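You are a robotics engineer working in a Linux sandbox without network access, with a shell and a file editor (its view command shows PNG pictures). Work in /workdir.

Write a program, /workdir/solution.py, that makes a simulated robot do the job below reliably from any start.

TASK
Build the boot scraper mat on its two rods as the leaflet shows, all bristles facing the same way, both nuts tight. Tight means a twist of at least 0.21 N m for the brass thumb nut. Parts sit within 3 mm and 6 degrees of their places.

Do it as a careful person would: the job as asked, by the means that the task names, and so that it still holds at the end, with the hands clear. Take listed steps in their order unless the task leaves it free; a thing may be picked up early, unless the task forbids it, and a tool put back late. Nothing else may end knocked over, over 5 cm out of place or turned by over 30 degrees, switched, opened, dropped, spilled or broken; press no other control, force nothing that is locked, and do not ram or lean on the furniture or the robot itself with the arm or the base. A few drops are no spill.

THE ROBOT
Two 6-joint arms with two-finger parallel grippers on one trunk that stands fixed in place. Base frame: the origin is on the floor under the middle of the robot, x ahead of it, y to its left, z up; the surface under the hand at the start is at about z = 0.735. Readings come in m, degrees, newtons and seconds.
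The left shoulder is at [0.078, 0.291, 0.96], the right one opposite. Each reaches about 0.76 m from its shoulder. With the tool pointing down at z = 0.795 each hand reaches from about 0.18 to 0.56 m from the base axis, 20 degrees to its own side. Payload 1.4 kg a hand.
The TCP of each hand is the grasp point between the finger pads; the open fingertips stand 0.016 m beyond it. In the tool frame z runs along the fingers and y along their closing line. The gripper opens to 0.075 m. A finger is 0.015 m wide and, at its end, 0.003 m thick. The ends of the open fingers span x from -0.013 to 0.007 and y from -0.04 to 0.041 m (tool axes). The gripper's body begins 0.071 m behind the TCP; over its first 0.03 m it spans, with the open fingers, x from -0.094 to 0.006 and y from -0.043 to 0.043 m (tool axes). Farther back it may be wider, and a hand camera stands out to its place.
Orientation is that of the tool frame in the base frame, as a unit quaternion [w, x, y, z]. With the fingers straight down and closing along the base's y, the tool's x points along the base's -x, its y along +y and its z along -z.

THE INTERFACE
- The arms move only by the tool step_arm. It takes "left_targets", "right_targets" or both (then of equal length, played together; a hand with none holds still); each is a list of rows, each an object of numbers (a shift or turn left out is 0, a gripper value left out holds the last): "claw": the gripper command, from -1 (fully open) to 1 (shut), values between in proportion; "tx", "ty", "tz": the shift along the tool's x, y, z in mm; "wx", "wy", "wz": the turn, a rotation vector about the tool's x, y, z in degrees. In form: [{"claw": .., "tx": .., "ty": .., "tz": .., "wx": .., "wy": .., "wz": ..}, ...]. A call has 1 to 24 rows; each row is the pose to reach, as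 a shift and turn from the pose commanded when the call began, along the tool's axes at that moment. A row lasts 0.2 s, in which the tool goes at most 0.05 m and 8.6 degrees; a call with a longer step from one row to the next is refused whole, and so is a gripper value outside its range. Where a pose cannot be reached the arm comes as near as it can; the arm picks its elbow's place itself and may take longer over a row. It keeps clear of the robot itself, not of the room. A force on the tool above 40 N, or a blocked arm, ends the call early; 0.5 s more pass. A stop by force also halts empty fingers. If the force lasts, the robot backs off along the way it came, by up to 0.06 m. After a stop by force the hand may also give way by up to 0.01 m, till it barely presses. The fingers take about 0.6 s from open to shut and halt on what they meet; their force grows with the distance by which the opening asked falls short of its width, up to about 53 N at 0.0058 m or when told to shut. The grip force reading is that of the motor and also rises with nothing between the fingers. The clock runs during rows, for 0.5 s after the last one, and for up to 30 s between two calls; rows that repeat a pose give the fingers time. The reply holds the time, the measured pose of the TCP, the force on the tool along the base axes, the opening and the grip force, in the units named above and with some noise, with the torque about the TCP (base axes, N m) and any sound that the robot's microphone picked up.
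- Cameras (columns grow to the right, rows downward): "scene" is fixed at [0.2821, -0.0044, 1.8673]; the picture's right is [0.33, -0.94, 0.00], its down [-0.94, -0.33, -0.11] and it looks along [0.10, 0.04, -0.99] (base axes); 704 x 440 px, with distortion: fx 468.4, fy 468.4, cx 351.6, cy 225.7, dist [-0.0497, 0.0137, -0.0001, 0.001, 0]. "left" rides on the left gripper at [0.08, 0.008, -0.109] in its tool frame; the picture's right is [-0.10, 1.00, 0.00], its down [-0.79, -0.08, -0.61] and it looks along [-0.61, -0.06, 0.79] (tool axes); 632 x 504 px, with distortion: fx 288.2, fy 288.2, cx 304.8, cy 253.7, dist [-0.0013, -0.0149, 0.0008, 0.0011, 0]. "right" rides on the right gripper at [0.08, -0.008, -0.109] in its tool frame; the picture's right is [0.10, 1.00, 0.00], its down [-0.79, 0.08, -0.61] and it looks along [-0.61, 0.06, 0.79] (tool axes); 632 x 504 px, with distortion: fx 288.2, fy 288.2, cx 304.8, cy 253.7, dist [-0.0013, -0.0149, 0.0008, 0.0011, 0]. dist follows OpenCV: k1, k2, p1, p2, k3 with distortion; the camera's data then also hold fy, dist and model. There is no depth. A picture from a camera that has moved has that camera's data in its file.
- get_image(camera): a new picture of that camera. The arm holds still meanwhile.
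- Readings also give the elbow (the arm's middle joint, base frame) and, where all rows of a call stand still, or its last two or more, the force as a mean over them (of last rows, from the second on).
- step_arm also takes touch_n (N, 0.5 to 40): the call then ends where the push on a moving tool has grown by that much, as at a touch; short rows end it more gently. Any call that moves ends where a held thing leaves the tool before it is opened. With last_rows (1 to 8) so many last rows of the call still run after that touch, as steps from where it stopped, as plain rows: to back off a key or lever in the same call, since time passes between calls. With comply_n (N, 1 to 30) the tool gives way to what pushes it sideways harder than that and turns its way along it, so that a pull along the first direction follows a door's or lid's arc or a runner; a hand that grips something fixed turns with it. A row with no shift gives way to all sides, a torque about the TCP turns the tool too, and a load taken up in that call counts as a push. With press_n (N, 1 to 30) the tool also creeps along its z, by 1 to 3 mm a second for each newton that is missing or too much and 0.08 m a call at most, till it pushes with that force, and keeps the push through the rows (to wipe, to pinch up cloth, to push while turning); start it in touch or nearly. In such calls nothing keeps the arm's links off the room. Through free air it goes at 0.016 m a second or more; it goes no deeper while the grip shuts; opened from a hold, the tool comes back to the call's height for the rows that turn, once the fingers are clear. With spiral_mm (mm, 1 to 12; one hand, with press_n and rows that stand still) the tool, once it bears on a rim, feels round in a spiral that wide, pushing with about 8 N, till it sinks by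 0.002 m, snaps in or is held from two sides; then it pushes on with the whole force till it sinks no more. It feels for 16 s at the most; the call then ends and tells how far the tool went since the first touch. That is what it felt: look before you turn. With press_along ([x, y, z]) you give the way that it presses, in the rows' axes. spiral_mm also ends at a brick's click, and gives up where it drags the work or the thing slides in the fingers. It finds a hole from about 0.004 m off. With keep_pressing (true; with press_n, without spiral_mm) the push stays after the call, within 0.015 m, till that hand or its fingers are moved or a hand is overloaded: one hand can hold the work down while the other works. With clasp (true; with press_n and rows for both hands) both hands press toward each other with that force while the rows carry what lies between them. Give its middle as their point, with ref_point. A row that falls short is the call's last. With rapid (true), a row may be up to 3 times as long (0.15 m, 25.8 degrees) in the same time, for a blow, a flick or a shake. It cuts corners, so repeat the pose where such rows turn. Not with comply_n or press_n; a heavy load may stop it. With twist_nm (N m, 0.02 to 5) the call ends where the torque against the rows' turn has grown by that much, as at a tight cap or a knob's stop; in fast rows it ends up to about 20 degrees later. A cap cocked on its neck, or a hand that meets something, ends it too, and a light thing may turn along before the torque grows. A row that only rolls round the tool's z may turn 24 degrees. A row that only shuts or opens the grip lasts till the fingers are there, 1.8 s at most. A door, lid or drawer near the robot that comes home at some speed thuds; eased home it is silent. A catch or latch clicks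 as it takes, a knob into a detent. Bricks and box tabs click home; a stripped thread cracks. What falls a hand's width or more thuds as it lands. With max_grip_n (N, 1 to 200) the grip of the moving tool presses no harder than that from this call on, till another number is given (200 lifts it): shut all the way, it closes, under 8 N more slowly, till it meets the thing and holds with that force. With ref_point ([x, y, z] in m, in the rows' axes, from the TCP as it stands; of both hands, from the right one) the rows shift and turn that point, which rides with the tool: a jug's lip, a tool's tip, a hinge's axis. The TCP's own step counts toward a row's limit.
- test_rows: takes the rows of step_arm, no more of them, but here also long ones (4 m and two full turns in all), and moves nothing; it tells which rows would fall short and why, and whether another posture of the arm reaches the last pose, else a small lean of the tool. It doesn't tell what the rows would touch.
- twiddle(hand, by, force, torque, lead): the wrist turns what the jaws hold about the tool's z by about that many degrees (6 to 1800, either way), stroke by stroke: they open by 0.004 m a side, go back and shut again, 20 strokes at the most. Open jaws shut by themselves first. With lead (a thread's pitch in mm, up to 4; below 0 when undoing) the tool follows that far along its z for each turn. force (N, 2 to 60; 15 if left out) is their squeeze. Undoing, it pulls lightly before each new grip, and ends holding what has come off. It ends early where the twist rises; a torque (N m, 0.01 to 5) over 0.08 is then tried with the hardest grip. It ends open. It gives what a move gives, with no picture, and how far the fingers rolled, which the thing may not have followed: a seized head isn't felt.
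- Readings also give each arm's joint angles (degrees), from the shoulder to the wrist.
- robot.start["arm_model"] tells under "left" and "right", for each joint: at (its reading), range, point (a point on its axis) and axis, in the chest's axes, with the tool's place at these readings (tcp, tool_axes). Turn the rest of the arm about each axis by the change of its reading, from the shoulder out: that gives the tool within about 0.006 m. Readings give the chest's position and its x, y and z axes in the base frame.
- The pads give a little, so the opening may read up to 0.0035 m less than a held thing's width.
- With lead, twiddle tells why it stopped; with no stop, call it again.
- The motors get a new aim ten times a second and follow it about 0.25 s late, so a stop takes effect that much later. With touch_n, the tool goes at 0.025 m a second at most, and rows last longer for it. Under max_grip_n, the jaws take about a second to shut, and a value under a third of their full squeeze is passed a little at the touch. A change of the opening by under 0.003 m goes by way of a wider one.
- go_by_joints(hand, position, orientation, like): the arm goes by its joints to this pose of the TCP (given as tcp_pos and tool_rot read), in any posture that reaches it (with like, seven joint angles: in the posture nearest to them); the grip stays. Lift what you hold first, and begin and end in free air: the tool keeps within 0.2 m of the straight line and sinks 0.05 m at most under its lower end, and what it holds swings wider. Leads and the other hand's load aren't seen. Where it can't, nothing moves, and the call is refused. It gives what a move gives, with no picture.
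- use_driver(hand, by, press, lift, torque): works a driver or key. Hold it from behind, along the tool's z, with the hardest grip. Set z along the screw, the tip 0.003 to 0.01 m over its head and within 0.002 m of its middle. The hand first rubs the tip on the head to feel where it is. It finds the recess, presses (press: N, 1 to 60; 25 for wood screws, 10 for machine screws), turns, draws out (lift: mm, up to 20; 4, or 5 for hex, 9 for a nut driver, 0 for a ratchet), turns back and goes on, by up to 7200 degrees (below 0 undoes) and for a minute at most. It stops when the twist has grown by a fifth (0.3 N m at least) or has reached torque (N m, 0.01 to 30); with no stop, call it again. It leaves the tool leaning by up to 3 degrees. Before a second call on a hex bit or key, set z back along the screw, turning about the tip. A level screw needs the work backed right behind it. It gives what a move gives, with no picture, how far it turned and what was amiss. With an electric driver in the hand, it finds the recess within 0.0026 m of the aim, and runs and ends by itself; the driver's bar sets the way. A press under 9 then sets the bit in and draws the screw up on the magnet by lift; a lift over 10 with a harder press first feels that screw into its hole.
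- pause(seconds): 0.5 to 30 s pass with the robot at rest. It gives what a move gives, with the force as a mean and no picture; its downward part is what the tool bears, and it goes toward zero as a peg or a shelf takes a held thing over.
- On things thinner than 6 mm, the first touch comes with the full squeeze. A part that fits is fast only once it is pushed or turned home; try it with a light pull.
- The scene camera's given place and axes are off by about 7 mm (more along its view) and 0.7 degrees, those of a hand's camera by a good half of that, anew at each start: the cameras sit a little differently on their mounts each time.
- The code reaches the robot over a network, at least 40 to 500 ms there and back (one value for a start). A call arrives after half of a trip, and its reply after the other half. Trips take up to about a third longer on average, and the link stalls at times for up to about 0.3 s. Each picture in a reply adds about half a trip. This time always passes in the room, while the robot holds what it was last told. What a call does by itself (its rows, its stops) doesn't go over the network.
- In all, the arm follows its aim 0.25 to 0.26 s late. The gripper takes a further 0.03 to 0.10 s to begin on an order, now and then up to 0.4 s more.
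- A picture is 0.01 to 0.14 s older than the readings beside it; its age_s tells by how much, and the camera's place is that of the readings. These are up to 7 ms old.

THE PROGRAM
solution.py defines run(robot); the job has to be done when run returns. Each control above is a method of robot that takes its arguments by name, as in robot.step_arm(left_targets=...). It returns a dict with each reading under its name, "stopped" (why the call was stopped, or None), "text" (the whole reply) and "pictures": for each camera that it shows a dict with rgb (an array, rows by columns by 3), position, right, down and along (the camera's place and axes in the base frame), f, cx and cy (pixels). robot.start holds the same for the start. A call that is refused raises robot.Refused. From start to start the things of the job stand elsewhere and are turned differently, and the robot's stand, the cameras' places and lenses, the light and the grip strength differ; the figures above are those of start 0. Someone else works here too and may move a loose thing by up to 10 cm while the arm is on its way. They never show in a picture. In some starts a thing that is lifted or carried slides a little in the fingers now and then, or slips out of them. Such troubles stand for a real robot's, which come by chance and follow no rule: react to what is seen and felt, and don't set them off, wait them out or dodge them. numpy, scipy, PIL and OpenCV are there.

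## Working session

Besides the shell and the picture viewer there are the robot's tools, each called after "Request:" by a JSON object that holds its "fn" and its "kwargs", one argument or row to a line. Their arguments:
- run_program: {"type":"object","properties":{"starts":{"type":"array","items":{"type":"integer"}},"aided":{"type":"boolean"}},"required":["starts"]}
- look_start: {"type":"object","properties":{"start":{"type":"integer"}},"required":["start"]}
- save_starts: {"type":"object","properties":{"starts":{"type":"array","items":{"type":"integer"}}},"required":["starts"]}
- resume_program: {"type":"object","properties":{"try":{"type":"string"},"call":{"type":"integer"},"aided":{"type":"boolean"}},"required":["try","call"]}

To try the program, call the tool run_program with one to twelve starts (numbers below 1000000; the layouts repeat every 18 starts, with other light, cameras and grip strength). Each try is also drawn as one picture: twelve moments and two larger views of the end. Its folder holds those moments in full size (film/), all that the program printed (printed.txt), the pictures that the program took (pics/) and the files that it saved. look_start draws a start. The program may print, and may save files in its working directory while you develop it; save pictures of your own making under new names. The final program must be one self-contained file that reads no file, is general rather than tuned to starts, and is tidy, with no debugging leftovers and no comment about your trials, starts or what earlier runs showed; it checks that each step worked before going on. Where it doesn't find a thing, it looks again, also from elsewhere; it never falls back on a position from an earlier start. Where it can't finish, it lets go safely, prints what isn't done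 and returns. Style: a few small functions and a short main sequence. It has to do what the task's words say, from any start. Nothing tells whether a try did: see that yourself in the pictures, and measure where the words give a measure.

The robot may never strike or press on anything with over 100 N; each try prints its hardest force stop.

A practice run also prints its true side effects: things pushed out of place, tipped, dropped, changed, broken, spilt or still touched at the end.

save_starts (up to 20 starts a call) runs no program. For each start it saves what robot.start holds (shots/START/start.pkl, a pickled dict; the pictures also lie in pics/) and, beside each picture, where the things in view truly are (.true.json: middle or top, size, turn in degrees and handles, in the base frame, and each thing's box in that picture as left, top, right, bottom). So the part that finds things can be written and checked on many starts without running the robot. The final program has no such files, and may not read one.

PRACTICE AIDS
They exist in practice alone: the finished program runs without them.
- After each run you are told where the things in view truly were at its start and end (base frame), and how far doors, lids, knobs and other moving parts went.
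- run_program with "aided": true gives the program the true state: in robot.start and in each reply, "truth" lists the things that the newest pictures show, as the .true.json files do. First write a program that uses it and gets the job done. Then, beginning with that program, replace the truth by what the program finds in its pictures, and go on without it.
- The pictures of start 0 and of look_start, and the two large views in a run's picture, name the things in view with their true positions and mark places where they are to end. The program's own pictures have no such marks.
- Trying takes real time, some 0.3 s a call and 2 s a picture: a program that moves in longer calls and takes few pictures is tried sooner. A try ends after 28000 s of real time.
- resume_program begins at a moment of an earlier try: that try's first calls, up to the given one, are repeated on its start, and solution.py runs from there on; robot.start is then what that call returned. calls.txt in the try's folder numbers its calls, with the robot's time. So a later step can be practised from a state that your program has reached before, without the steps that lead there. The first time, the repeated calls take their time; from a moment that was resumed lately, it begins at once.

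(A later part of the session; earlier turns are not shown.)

```bash
cd /workdir && wc -l src/*.py && cat src/a_base.py src/a_debug.py src/b_view.py
```

```text
  269 src/a_base.py
   65 src/a_debug.py
  295 src/b_view.py
  108 src/c_model.py
  105 src/d_parts.py
  121 src/e_arm.py
  190 src/f_cell.py
   63 src/g_survey.py
  183 src/h_pick.py
  199 src/i_thread.py
   84 src/j_long.py
   72 src/k_nut.py
  121 src/m_main.py
 1875 total
"""Builds the boot scraper mat on its two rods.

Places are 4x4 poses in the fixture's frame: the origin lies on the board under the middle of the
base slat, x points away from the robot, y to its left, z up. Lengths are metres, angles degrees.
"""
from collections import namedtuple
from copy import copy
from itertools import product

import cv2
import numpy as np
from numpy.linalg import inv, norm
from scipy.linalg import block_diag
from scipy.optimize import linprog
from scipy.spatial.transform import Rotation

RNG = np.random.default_rng(0)


class Failed(Exception):
    """A step did not work."""


class Lost(Failed):
    """A part is not where it was thought to be."""


# ---------------------------------------------------------------- poses

def shift(x=0.0, y=0.0, z=0.0):
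    pose = np.eye(4)
    pose[:3, 3] = x, y, z
    return pose


def turn(axis, degrees):
    """Turns about axis 0, 1 or 2: one pose for each angle given."""
    angle = np.radians(degrees)
    pose = np.tile(np.eye(4), np.shape(angle) + (1, 1))
    i, j = (axis + 1) % 3, (axis + 2) % 3
    pose[..., i, i] = pose[..., j, j] = np.cos(angle)
    pose[..., j, i], pose[..., i, j] = np.sin(angle), -np.sin(angle)
    return pose


def to_pose(step):
    """Poses from steps: a shift, then a rotation vector."""
    steps = np.array(step, float).reshape(-1, 6)
    poses = np.tile(np.eye(4), (len(steps), 1, 1))
    poses[:, :3, :3], poses[:, :3, 3] = Rotation.from_rotvec(steps[:, 3:], degrees=True).as_matrix(), steps[:, :3]
    return poses.reshape(np.shape(step)[:-1] + (4, 4))


def to_step(pose):
    turns = Rotation.from_matrix(pose[..., :3, :3].reshape(-1, 3, 3)).as_rotvec(degrees=True)
    return np.concatenate([pose[..., :3, 3], turns.reshape(pose.shape[:-2] + (3,))], -1)


def place(pose, points):
    return points @ np.swapaxes(pose[..., :3, :3], -1, -2) + pose[..., None, :3, 3]


def unit(vectors):
    return vectors / (norm(vectors, axis=-1, keepdims=True) + 1e-12)


def heading(pose):
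    return np.degrees(np.arctan2(pose[1, 0], pose[0, 0]))


def pointing(yaw, lean):
    """The tool pointing down, leant forward by lean and turned by yaw; its fingers close level."""
    return turn(2, yaw) @ turn(1, 180.0 - np.asarray(lean))


# ---------------------------------------------------------------- shapes

Box = namedtuple('Box', 'middle half colour')
Round = namedtuple('Round', 'middle radius half colour')
Ridge = namedtuple('Ridge', 'corners outward colour')

TABLE_Z, BOARD_LEVEL = -0.012, 0.747
ROD_Y, ROD_RADIUS, ROD_TOP = 0.095, 0.0039, 0.216
BASE_TOP = 0.018
BOARD = Box((-0.038, 0.0005, TABLE_Z / 2), (0.1665, 0.3985, -TABLE_Z / 2), 'board')
BASE = Box((0, 0, 0.0086), (0.0179, 0.1347, 0.0086), 'dark')
RAILS = [Box((side * 0.0255, 0, 0.007), (0.0069, 0.0945, 0.007), 'light') for side in (1, -1)]
STOPS = [Box((0, side * 0.1424, 0.007), (0.0128, 0.0064, 0.007), 'light') for side in (1, -1)]
RODS = [Round((0, side * ROD_Y, 0.117), ROD_RADIUS, 0.0985, 'any') for side in (1, -1)]
PEGS = [Round((x, 0.142, 0.006), 0.0068, 0.006, 'light') for x in (-0.155, -0.09)]

Outline = namedtuple('Outline', 'points outward weight colour')


def box_outline(box, eye):
    """The edges of a box that show from eye; its rims weigh more than its creases."""
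    half, eye = np.array(box.half), eye - box.middle
    for axis, *signs in product(range(3), (1, -1), (1, -1)):
        across = [(axis + 1) % 3, (axis + 2) % 3]
        facing = signs * eye[across] > half[across]
        if facing.any():
            count = int(np.clip(half[axis] / 0.005, 2, 30))
            points = np.zeros((count, 3))
            points[:, across] = signs * half[across]
            points[:, axis] = np.linspace(-1, 1, count) * (half[axis] - 0.003)
            outward = unit(np.cross(np.eye(3)[axis], points - eye))
            outward *= np.sign((outward * (points - points * np.eye(3)[axis])).sum(1))[:, None]
            foot = axis != 2 and points[0, 2] < 0
            faint = foot or facing.all() or box.colour == 'coir'
            yield points + box.middle, outward, 0.4 if faint else 1.0, '' if facing.all() else box.colour


def round_outline(body, eye):
    """The rims and flanks of an upright cylinder that show from eye; with no height it is a hole's mouth."""
    eye = eye - body.middle
    angles = np.linspace(0, 2 * np.pi, 32 if body.radius > 0.008 else 16, endpoint=False)
    radial = np.c_[np.cos(angles), np.sin(angles), 0 * angles]
    near = radial @ eye > body.radius
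    for end in (1, -1) if body.half else (1,):
        points = radial * body.radius + [0, 0, end * body.half]
        outward = unit(np.cross(np.cross([0, 0, 1], radial), points - eye))
        open_end = end * eye[2] > body.half
        outward *= np.sign(outward @ [0, 0, end] * ~np.bool_(open_end) + (outward * radial).sum(1) * open_end)[:, None]
        rim = (near != open_end) if body.half else np.full(len(near), open_end)
        yield points[rim] + body.middle, outward[rim], 1.0, body.colour
        if open_end and body.half > 0.004 and body.radius > 0.008:
            yield points[near] + body.middle, outward[near], 0.4, ''
    if body.half > 0.002 and norm(eye[:2]) > body.radius:
        heights = np.linspace(-1, 1, int(np.clip(body.half / 0.0012, 3, 50))) * (body.half - 0.0015)
        for side in (1, -1):
            angle = np.arctan2(eye[1], eye[0]) + side * np.arccos(body.radius / norm(eye[:2]))
            outward = np.tile([np.cos(angle), np.sin(angle), 0], (len(heights), 1))
            yield outward * body.radius + np.outer(heights, [0, 0, 1]) + body.middle, outward, 1.0, body.colour


def ridge_outline(ridge, eye):
    """A chain of straight edges that always shows."""
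    for start, end in zip(ridge.corners, ridge.corners[1:]):
        points = np.linspace(start, end, int(norm(np.subtract(end, start)) / 0.002) + 2)
        outward = unit(np.cross(np.subtract(end, start), points - eye))
        yield points, outward * np.sign(outward @ ridge.outward)[:, None], 1.0, ridge.colour


def outline(shape, eye):
    """Points along the edges of a shape (a list of boxes, rounds and ridges), seen from eye in its own frame."""
    tracers = {Box: box_outline, Round: round_outline, Ridge: ridge_outline}
    edges = [edge for body in shape for edge in tracers[type(body)](body, eye)]
    counts = [len(edge[0]) for edge in edges]
    points, outward, weight, colour = zip(*edges)
    return Outline(np.vstack(points), np.vstack(outward), np.repeat(weight, counts), np.repeat(colour, counts))


def blocks_of(shape, pose=np.eye(4)):
    """A shape's solid bodies, each as a pose, half sizes and a radius by which it is wider all round."""
    return [(pose @ shift(*body.middle), np.array(body.half), 0.0) if isinstance(body, Box) else
            (pose @ shift(*body.middle), np.array([0, 0, body.half]), body.radius)
            for body in shape if not isinstance(body, Ridge) and body.half]


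def gap_to_blocks(balls, blocks):
    """For each set of balls, the least distance to the blocks, up to 0.06 m."""
    flat = balls.reshape(-1, 4)
    gaps = np.full(len(flat), 0.06)
    low, high = flat[:, :3].T - flat[:, 3] - 0.06, flat[:, :3].T + flat[:, 3] + 0.06
    for pose, half, radius in blocks:
        reach = abs(pose[:3, :3]) @ half + radius
        near = np.flatnonzero(low[2] < pose[2, 3] + reach[2])
        for axis in (0, 1):
            near = near[(low[axis, near] < pose[axis, 3] + reach[axis]) & (high[axis, near] > pose[axis, 3] - reach[axis])]
        x, y, z = np.maximum(abs((flat[near, :3] - pose[:3, 3]) @ pose[:3, :3]) - half, 0).T
        gaps[near] = np.minimum(gaps[near], np.hypot(np.maximum(np.hypot(x, y) - radius, 0), z) - flat[near, 3])
    return gaps.reshape(balls.shape[:-1]).min(-1)


def gap_to_balls(balls, others):
    """For each set of balls, the least distance to the other balls."""
    balls, others = balls.astype(np.float32), others.astype(np.float32)
    squares = (balls[..., :3] ** 2).sum(-1)[..., None] + (others[..., :3] ** 2).sum(-1)[..., None, :]
    apart = np.sqrt(abs(squares - 2 * balls[..., :3] @ np.swapaxes(others[..., :3], -1, -2)))
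    return ((apart - others[..., None, :, 3]).min(-1) - balls[..., 3]).min(-1)


def place_balls(pose, balls):
    centres = place(pose, balls[:, :3])
    return np.concatenate([centres, np.broadcast_to(balls[:, 3:], centres.shape[:-1] + (1,))], -1)


# ---------------------------------------------------------------- the arm's build

READ_ZERO = np.array([0, 0, 90, 0, 90, 0])
READ_RANGE = np.array([[-148, -70, 22, -88, 2, -118], [173, 118, 175, 88, 178, 118]])
UPPER_ARM, FOREARM, WRIST = 0.264, (0.245, 0.06), 0.074
FLANGE = turn(1, 90) @ shift(0.044, 0, 0.1664)
FINGERTIP, FULL_OPENING = 0.016, 0.075
LINKS = ((2, shift()), (1, shift(0.02)), (1, shift(z=UPPER_ARM)), (1, shift(FOREARM[0], 0, FOREARM[1])),
         (2, shift(WRIST)), (0, shift()))


def link_frames(joints):
    """The frames of the six links and of the tool, from the foot of the arm."""
    frames, pose = [], np.eye(4)
    for k, (axis, offset) in enumerate(LINKS):
        pose = pose @ offset @ turn(axis, joints[..., k])
        frames.append(pose)
    return frames + [pose @ FLANGE]


def solve_joints(tool):
    """The joint angles, elbow up, for tool poses from the foot of the arm; NaN where out of reach."""
    hand = tool @ inv(FLANGE)
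    swing = np.degrees(np.arctan2(hand[..., 1, 3], hand[..., 0, 3]))
    hand = turn(2, -swing) @ hand
    pitch = np.arctan2(-hand[..., 2, 0], hand[..., 0, 0])
    out, up = hand[..., 0, 3] - 0.02 - WRIST * np.cos(pitch), hand[..., 2, 3] + WRIST * np.sin(pitch)
    forearm = np.hypot(*FOREARM)
    bend = (out ** 2 + up ** 2 - UPPER_ARM ** 2 - forearm ** 2) / (2 * UPPER_ARM * forearm)
    bend = np.arccos(np.where(abs(bend) < 1, bend, np.nan))
    shoulder = np.degrees(np.arctan2(out, up) - np.arctan2(forearm * np.sin(bend), UPPER_ARM + forearm * np.cos(bend)))
    elbow = np.degrees(bend + np.arctan2(FOREARM[1], FOREARM[0])) - 90
    wrist = (np.degrees(pitch) - shoulder - elbow + 180) % 360 - 180
    yaw = np.degrees(np.arcsin(np.clip(hand[..., 1, 0], -1, 1)))
    rolled = turn(2, -yaw) @ turn(1, -np.degrees(pitch)) @ hand
    roll = np.degrees(np.arctan2(rolled[..., 2, 1], rolled[..., 1, 1]))
    return np.stack([swing, shoulder, elbow, wrist, yaw, roll], -1)


def gravity_torques(joints):
    """Roughly what the arm's own weight puts on each joint, in N m."""
    frames = link_frames(joints)
    masses = ((1, (0, 0, 0.13), 1.5), (2, (0.12, 0, 0.05), 1.0), (3, (0.05, 0, 0.02), 0.5), (5, (0.05, 0, 0), 1.0))
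    torques = np.zeros(np.shape(joints))
    for (k, (axis, _)), (link, centre, mass) in product(enumerate(LINKS), masses):
        if link >= k:
            lever = (frames[link] @ np.r_[centre, 1])[..., :3] - frames[k][..., :3, 3]
            torques[..., k] += (np.cross(lever, [0, 0, -9.8 * mass]) * frames[k][..., :3, axis]).sum(-1)
    return torques


def beads(start, end, radius, count=None):
    """Balls (x, y, z, radius) in a row."""
    count = count or int(norm(np.subtract(end, start)) / (1.2 * radius)) + 2
    return np.c_[np.linspace(start, end, count), np.full(count, radius)]


def hand_balls(opening):
    """Balls that fill the gripper and its camera, in the tool's frame."""
    balls = [beads((-0.044, 0, -0.105), (-0.044, 0, -0.19), 0.031), beads((-0.01, 0, -0.118), (0.07, 0, -0.118), 0.007),
             beads((0.087, 0, -0.118), (0.087, 0, -0.118), 0.018, 1), beads((-0.082, -0.01, -0.095), (-0.082, 0.01, -0.095), 0.016)]
    balls += [beads((-0.084, y, -0.073), (-0.005, y, -0.073), 0.014) for y in (-0.031, -0.01, 0.01, 0.031)]
    rows = ((0.0145, -0.005, 0.0015), (0.011, -0.009, 0.002), (0.006, -0.014, 0.0025), (0, -0.02, 0.003),
            (-0.008, -0.028, 0.0038), (-0.018, -0.038, 0.005), (-0.031, -0.053, 0.008), (-0.048, -0.096, 0.0125))
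    for side, (z, back, radius) in product((1, -1), rows):
        y = side * (opening / 2 + radius)
        balls.append(beads((back + radius, y, z), (0.007 - radius, y, z), radius, 5 if z > -0.005 else 6))
    return np.vstack(balls)


LINK_BALLS = {1: beads((0, 0, 0.035), (0, 0, UPPER_ARM), 0.042, 7),
              2: np.vstack([beads((0, 0, 0), (0.04, 0, 0.05), 0.048), beads((0.08, 0, 0.06), (0.245, 0, 0.06), 0.038)]),
              3: np.vstack([beads((0, 0, 0), (0.03, 0, 0.02), 0.04), beads((WRIST, 0, 0.05), (WRIST, 0, 0.07), 0.034)])}


def finger_edges(opening):
    """The rims of the two fingers as the hand's own camera sees them, in the tool's frame."""
    outer = np.array([(7, 2.3, 12), (7, 5.9, -8), (7, 10.1, -20), (7, 19.7, -45)]) / 1000
    inner = np.array([(-6.3, 0, 14.2), (-16, 0, 4), (-23, 0, -6), (-34.5, 0, -25)]) / 1000
    tip = np.array([(7, 1.6, 13.6), (7, 0.2, 13.6)]) / 1000
    return [Ridge((corners + [0, opening / 2, 0]) * [1, side, 1], np.multiply(outward, [1, side, 1]), 'black')
            for side in (1, -1) for corners, outward in ((outer, (0, 1, 0)), (inner, (0, -1, 0)), (tip, (0, 0, 1)))]


import pickle, time, os
np.set_printoptions(suppress=True, linewidth=220, precision=4, legacy='1.25')
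LOGF = open('debug.txt', 'w') if __name__ != 'dev' else None
SENDS = open('sends.pkl', 'wb') if __name__ != 'dev' else None
STATE = dict(t=0, n=0, calls=0, t0=time.time())
MM = np.array([1e3, 1e3, 1e3, 1, 1, 1])
def STEP(pose): return (to_step(pose) * MM).round(1)
def DEBUG(*a):
    if LOGF is not None or STATE.get('loud'): print('[%d %.0fs c%.0f]' % (STATE['calls'], STATE['t'], time.process_time()), *a, file=LOGF, flush=True)
def TRACE(arm, batch, options, reply):
    if LOGF is None: return
    STATE['t'] = reply['t']
    extra = [l for l in reply['text'].split('\n') if not l.startswith(('t:', 'left_', 'right_', 'chest', 'left joints allow', 'right joints allow'))]
    DEBUG('   send', arm.name[0], len(batch), options or '', 'err', ((link_frames(arm.read)[-1] - link_frames(batch[-1])[-1])[:3, 3] * 1e3).round(1),
          'F', reply[arm.name + '_contact_force'], 'M', reply[arm.name + '_moment'], 'w', arm.opening, reply['stopped'] or '', *extra)
    pickle.dump((STATE['calls'], arm.name, np.array(batch), arm.read, arm.joints, options, {k: v for k, v in reply.items() if k not in ('pictures', 'truth')}, arm.load and arm.load.kind.name), SENDS); SENDS.flush()
def SHOW(tag, views, shape, pose, zoom=None):
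    if LOGF is None: return
    STATE['n'] += 1; ims = []
    for view in views:
        k = 1.5 if zoom is None else 4
        im = cv2.resize(view.picture['rgb'], None, fx=k, fy=k, interpolation=cv2.INTER_CUBIC)
        for u, v in (view.project(place(pose, view.edges(shape, pose)[0].points)) + .5) * k - .5:
            cv2.circle(im, (int(round(u * 16)), int(round(v * 16))), 14 if zoom is None or zoom < .1 else 30, (0, 255, 0), -1, cv2.LINE_AA, 4)
< truncated lines 311-373 >
...0.5),
            'brass': ramp(golden, 0.4, 0.6),
            'black': np.maximum(-light - 1.5 * np.maximum(red - 0.1, 0), -0.2)}
    return {colour: image.astype(np.float16) for colour, image in maps.items()}


def given_pose(picture):
    pose = shift(*picture['position'])
    pose[:3, :3] = Rotation.from_matrix(np.c_[picture['right'], picture['down'], picture['along']]).as_matrix()
    return pose


class View:
    """A picture, the pose of its camera, how far things may seem off in it, and what hides them: balls and blocks."""

    def __init__(self, picture, pose, white=None, balls=np.zeros((0, 4)), blocks=()):
        self.picture, self.pose, self.balls, self.blocks = picture, pose, balls, list(blocks)
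        self.spread = EXACT
        self.rgb = cv2.GaussianBlur(picture['rgb'].astype(np.float32), (0, 0), 0.6)
        self.white = self.board_colour() if white is None else white
        self.maps = colour_maps(cv2.GaussianBlur(self.rgb, (0, 0), 0.7), self.white)

    def board_colour(self):
        """The board is the brighter part of what shows where it should lie."""
        points = RNG.uniform((-0.18, -0.3, 0), (0.1, 0.3, 0), (3000, 3))
        colours = self.sample(self.rgb, self.project(points[None, self.sees(points) | (np.arange(3000) == 0)]))[0]
        return np.median(colours[colours[:, 1] >= np.percentile(colours[:, 1], 50)], axis=0)

    def but(self, **changes):
        view = copy(self)
        vars(view).update(changes)
        return view

    def behind(self, blocks):
        return self.but(blocks=self.blocks + blocks)

    def corrected(self, fit, floor):
        """The view as it is known after a fit of fixed things; that is no better than floor."""
        return self.but(pose=inv(fit.pose) @ self.pose, spread=widened(fit.spread, doubt(floor, floor, 100 * floor, 100 * floor)))

    @property
    def eye(self):
        return self.pose[:3, 3]

    def project(self, points):
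        local = (points - self.eye) @ self.pose[:3, :3]
        depth = np.maximum(local[..., 2], 1e-3)
        x, y = local[..., 0] / depth, local[..., 1] / depth
        lens = self.picture
        k1, k2, p1, p2, k3 = lens['dist']
        r2 = np.minimum(x * x + y * y, 2.8)
        bulge = 1 + r2 * (k1 + r2 * (k2 + r2 * k3))
        return np.stack([lens['f'] * (x * bulge + 2 * p1 * x * y + p2 * (r2 + 2 * x * x)) + lens['cx'],
                         lens['fy'] * (y * bulge + 2 * p2 * x * y + p1 * (r2 + 2 * y * y)) + lens['cy']], -1)

    def sample(self, image, pixels, smooth=cv2.INTER_LINEAR):
        if not pixels.size:
            return np.zeros(pixels.shape[:-1] + image.shape[2:], np.float32)
        return cv2.remap(image, pixels.astype(np.float32), None, smooth, borderMode=cv2.BORDER_REPLICATE)

    def framed(self, points, border=4):
        pixels = self.project(points)
        inside = (pixels > border) & (pixels < np.array(self.rgb.shape[1::-1]) - border)
        return inside.all(-1) & ((points - self.eye) @ self.pose[:3, 2] > 0.02)

    def sees(self, points, blocks=()):
        return self.framed(points) & ~hidden(self.eye, points, self.balls, self.blocks + list(blocks))

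    def edges(self, shape, pose):
        """The part of a shape's outline that shows, and the size of a pixel at each of its points."""
        edge = outline(shape, (inv(pose) @ self.pose)[:3, 3])
        points = place(pose, edge.points)
        shown = self.sees(points, blocks_of(shape, pose))
        return Outline(*(field[shown] for field in edge)), norm(points[shown] - self.eye, axis=1) / self.picture['f']

    def contrast(self, edge, pixel, poses, width):
        """For each pose, how well each outline point parts the shape's colour from its surroundings.

        Where that colour has no map, any change counts."""
        reach = edge.outward * (pixel * width)[:, None]
        inner, outer = (self.project(place(poses, edge.points + side * reach)) for side in (-1, 1))
        score = np.zeros(inner.shape[:-1], np.float32)
        for colour in set(edge.colour):
            own = edge.colour == colour
            image = cv2.GaussianBlur(np.float32(self.maps.get(colour, self.rgb)), (0, 0), width / 2)
            step = self.sample(image, inner[:, own]) - self.sample(image, outer[:, own])
            score[:, own] = step.clip(-1, 1) if colour in self.maps else np.tanh(norm(step, axis=-1) / 40)
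        return score * edge.weight

    def foresee(self, shape, pose, spread):
        """What would be left of a doubt about a shape's pose after fitting it to this view."""
        edge, pixel = self.edges(shape, pose)
        slopes = np.c_[edge.outward, np.radians(np.cross(edge.points, edge.outward))] * (edge.weight / pixel / EDGE_NOISE)[:, None]
        return np.linalg.cholesky(inv(slopes.T @ slopes + inv(spread @ spread.T)))

    def trace(self, points, outward, span):
        """The sharpest change of colour near each outline point: its pixel, its normal, whether it is clear."""
        pixels = self.project(points)
        normal = unit(self.project(points + 1e-4 * outward) - pixels)
        offsets = np.arange(-span - 1, span + 1.1, 0.5)
        line = pixels[:, None] + normal[:, None] * offsets[:, None]
        along = (normal[:, ::-1] * [1, -1])[:, None]
        profile = sum(self.sample(self.rgb, line + k * along, cv2.INTER_CUBIC) for k in (-1, 0, 1)) / 3
        slope = norm(profile[:, 2:] - profile[:, :-2], axis=2)
        peaks = slope[:, 1:-1] * (slope[:, 1:-1] >= np.maximum(slope[:, :-2], slope[:, 2:]))
        best = (peaks * np.exp(-(offsets[2:-2] / span) ** 2)).argmax(1)
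        before, top, after = (slope[np.arange(len(best)), best + k] for k in range(3))
        offset = offsets[best + 2] + np.clip(0.25 * (before - after) / np.minimum(before - 2 * top + after, -1e-6), -0.5, 0.5)
        return pixels + normal * offset[:, None], normal, peaks[np.arange(len(best)), best] > 5


def hidden(eye, points, balls, blocks):
    """Whether a ball or a block lies between the eye and each point."""
    rays, lengths = unit(points - eye), norm(points - eye, axis=1)
    centres = balls[:, :3] - eye
    ahead = rays @ centres.T
    depth = (balls[:, 3] * 1.1 + 0.001) ** 2 - (centres ** 2).sum(1) + ahead ** 2
    ball = (depth > 0) & (ahead > 0) & (ahead - np.sqrt(abs(depth)) < lengths[:, None])
    covered = (ball & (norm(centres, axis=1) > balls[:, 3] + 0.02)).any(1)
    for pose, half, radius in blocks:
        start, local = (eye - pose[:3, 3]) @ pose[:3, :3], rays @ pose[:3, :3] + 1e-9
        near, far = np.sort([(side * (half + [radius, radius, 0] - 0.0004) - start) / local for side in (1, -1)], 0)
        near, far = near.max(1), far.min(1)
        if radius:
            level = (local[:, :2] ** 2).sum(1)
            nearest = -local[:, :2] @ start[:2] / level
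            chord = np.sqrt(np.maximum(nearest ** 2 - (start[:2] @ start[:2] - (radius - 0.0004) ** 2) / level, 0))
            near, far = np.maximum(near, nearest - chord), np.minimum(far, nearest + chord)
        covered |= (near < np.minimum(far, lengths - 0.001)) & (far > 0)
    return covered


def doubt(across, up, tilt, yaw):
    """How far a pose may be off: a matrix that turns unit noise into steps."""
    return np.diag([across, across, up, tilt, tilt, yaw]) + 1e-6 * np.eye(6)


def widened(*spreads):
    """The sum of several doubts about the same pose."""
    return np.linalg.cholesky(sum(spread @ spread.T for spread in spreads))


def narrowed(spread, other):
    """What is left of two doubts about the same pose."""
    return inv(np.linalg.cholesky(inv(spread @ spread.T) + inv(other @ other.T))).T


def carried(pose, spread):
    """A doubt about the fixture's frame, as it tells on a pose in that frame."""
    return to_step(inv(pose) @ to_pose(1e-3 * spread.T) @ pose).T / 1e-3


def search(views, shape, pose, spread, widths, lead=0.0, tries=200):
    """Finds a shape's pose within about spread by trying ever nearer ones; lead scatters where it begins."""
    best, scatter = lead * RNG.normal(size=spread.shape[1]), np.eye(spread.shape[1])
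    for width in widths:
        seen = [(view, *view.edges(shape, pose @ to_pose(spread @ best))) for view in views]
        for _ in range(3):
            steps = np.vstack([best, RNG.multivariate_normal(best, scatter, tries)])
            poses = pose @ to_pose(steps @ spread.T)
            scores = sum(view.contrast(edge, pixel, poses, width).sum(1) for view, edge, pixel in seen) - 0.5 * (steps ** 2).sum(1)
            good = steps[np.argsort(-scores)[:tries // 12]]
            best, scatter = good[0], (good - good[0]).T @ (good - good[0]) / len(good) + 0.15 * scatter
    return pose @ to_pose(spread @ best)


class Fit(namedtuple('Fit', 'pose spread shown met weakest contrast slopes misses')):
    """A shape laid on pictures: for each one, how much outline shows, and how much of it met an edge; the share that
    met one among the edges that fix it along its least sure axis; and the step in colour across the outline.
    The misses that are left, with their slopes, hold for a fit to a single picture."""

    @property
    def support(self):
        return self.met.sum() / (self.shown.sum() + 1)

    @property
    def merit(self):
        return self.support * np.sqrt(self.weakest * max(self.contrast, 0))


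NUDGE = np.array([1e-5] * 3 + [1e-3] * 3)
NUDGES = to_pose(np.vstack([np.zeros(6), np.diag(NUDGE)]))


def misses_of(view, pose, edge, pixels, normal, clear, span):
    """By how many pixels an outline misses the traced edges, and those misses and their slopes, weighted."""
    miss = ((view.project(place(pose @ NUDGES, edge.points)) - pixels) * normal).sum(-1)
    trust = edge.weight * clear / np.sqrt(1 + (miss[0] / (0.25 * span)) ** 2) / EDGE_NOISE
    return np.where(clear, miss[0], np.inf), miss[0] * trust, ((miss[1:] - miss[0]) * trust).T / NUDGE


def refine(views, shape, prior, spread, pose=None, spans=(2.5, 2, 1.5)):
    """Lays a shape's outline on the edges in the pictures, keeping it within about spread of the prior pose."""
    pose = prior if pose is None else pose
    stiffness = inv(np.linalg.cholesky(spread @ spread.T))
    drifts, count = np.zeros((len(views), 6)), len(views)
    levers = [carried(pose, view.spread) for view in views]

    def seeming():
        return [pose @ to_pose(lever @ drift) for lever, drift in zip(levers, drifts)]

    for span in spans:
        edges = [view.edges(shape, seen) for view, seen in zip(views, seeming())]
        traces = [view.trace(place(seen, edge.points), edge.outward @ seen[:3, :3].T, span)
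                  for view, seen, (edge, _) in zip(views, seeming(), edges)]
        for _ in range(4):
            plain, misses, slopes = zip(*(misses_of(view, seen, edge, *trace, span)
                                          for view, seen, (edge, _), trace in zip(views, seeming(), edges, traces)))
            system = np.block([[np.vstack(slopes), block_diag(*map(np.dot, slopes, levers))],
                               [block_diag(stiffness, np.eye(6 * count))]])
            step = np.linalg.lstsq(system, -np.hstack([*misses, stiffness @ to_step(inv(prior) @ pose), *drifts]), rcond=None)[0]
            pose, drifts = pose @ to_pose(step[:6]), drifts + step[6:].reshape(-1, 6)
    shown = np.array([edge.weight @ edge.outward ** 2 for edge, _ in edges])
    met = np.array([edge.weight * (abs(miss) < 0.8) @ edge.outward ** 2 for (edge, _), miss in zip(edges, plain)])
    weakest = ((met.sum(0) + 1) / (shown.sum(0) + 2)).min()
    contrast = sum(view.contrast(edge, pixel, seen[None], 2)[0] @ (edge.colour != '')
                   for view, (edge, pixel), seen in zip(views, edges, seeming()))
    contrast /= sum(edge.weight[edge.colour != ''].sum() for edge, _ in edges) + 1
    basis, brief = np.linalg.qr(np.vstack([slopes[0], np.zeros((6, 6))]))
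    return Fit(pose, np.linalg.cholesky(inv(system.T @ system)[:6, :6]), shown.sum(1), met.sum(1), weakest, contrast,
               brief, basis[:-6].T @ (misses[0] + slopes[0] @ step[:6]))


def locate(views, shape, prior, spread, widths, attempts, near=None):
    """The best fit of several searches, every other one blind to colours; it ends early once two agree on a good one."""
    fits = [refine(views, shape, prior, spread, spans=(4, 3, 2, 1.5))]
    for attempt in range(attempts):
        seen = [view.but(maps={}) for view in views] if attempt % 2 else views
        found = search(seen, shape, prior, spread if near is None else near, widths, lead=0.8 * (attempt > 1))
        fits = sorted(fits + [refine(views, shape, prior, spread, found)], key=lambda fit: -fit.merit)
        if fits[1].support > 0.72 and fits[1].merit > 0.94 * fits[0].merit:
            break
    return fits[0]


CELL = 0.0025
GROUND = np.stack(np.meshgrid(np.arange(-0.22, 0.24, CELL), np.arange(-0.7, 0.7, CELL), 0.01, indexing='ij'), -1)[:, :, 0]


def top_view(views):
    """The views' colour maps laid on the board's plane and blended, the nearer and steeper ones counting more."""
    plan, total = {}, 1e-3
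    for view in views:
        coarse = GROUND[2::4, 2::4]
        rays = view.eye - coarse
        worth = view.sees(coarse.reshape(-1, 3)).reshape(coarse.shape[:2]) * rays[..., 2] ** 2 / norm(rays, axis=2) ** 4
        worth = cv2.resize(cv2.erode(worth, np.ones((2, 2))), GROUND.shape[1::-1]).astype(np.float32)
        pixels, total = view.project(GROUND), total + worth
        plan = {colour: plan.get(colour, 0) + worth * view.sample(np.float32(image), pixels)
                for colour, image in view.maps.items()}
    return {colour: image / total for colour, image in plan.items()}


def likely_places(plan, shape, yaws, count):
    """The poses at which the top view looks most like the shape."""
    size = int(max(norm(pose[:2, 3]) + norm(half[:2]) + radius for pose, half, radius in blocks_of(shape)) / CELL) + 9
    window = np.stack(np.meshgrid(*[np.arange(-size, size + 1) * CELL] * 2, 0, indexing='ij'), -1)[:, :, 0]
    scores = []
    for yaw in yaws:
        gaps = {}
        for body in (body for body in shape if body.half):
            (pose, half, radius), = blocks_of([body], turn(2, yaw))
            gap = norm(np.maximum(abs(place(inv(pose), window)) - half, 0)[..., :2], axis=2) - radius
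            gaps[body.colour] = np.minimum(gaps.get(body.colour, 1), gap)
        nearest = np.min(list(gaps.values()), axis=0)
        rim = (nearest > 0.006) & (nearest < 0.018)
        scores.append(sum(cv2.filter2D(plan[colour], -1, (gap <= 0) / (gap <= 0).sum() - rim / rim.sum())
                          for colour, gap in gaps.items()) / len(gaps))
    best, which = np.max(scores, axis=0), np.argmax(scores, axis=0)
    peaks = np.argwhere((best == cv2.dilate(best, np.ones((9, 9)))) & (best > 0.1))
    peaks = sorted(map(tuple, peaks), key=lambda peak: -best[peak])[:count]
    return [shift(*GROUND[peak][:2]) @ turn(2, yaws[which[peak]]) for peak in peaks]
```

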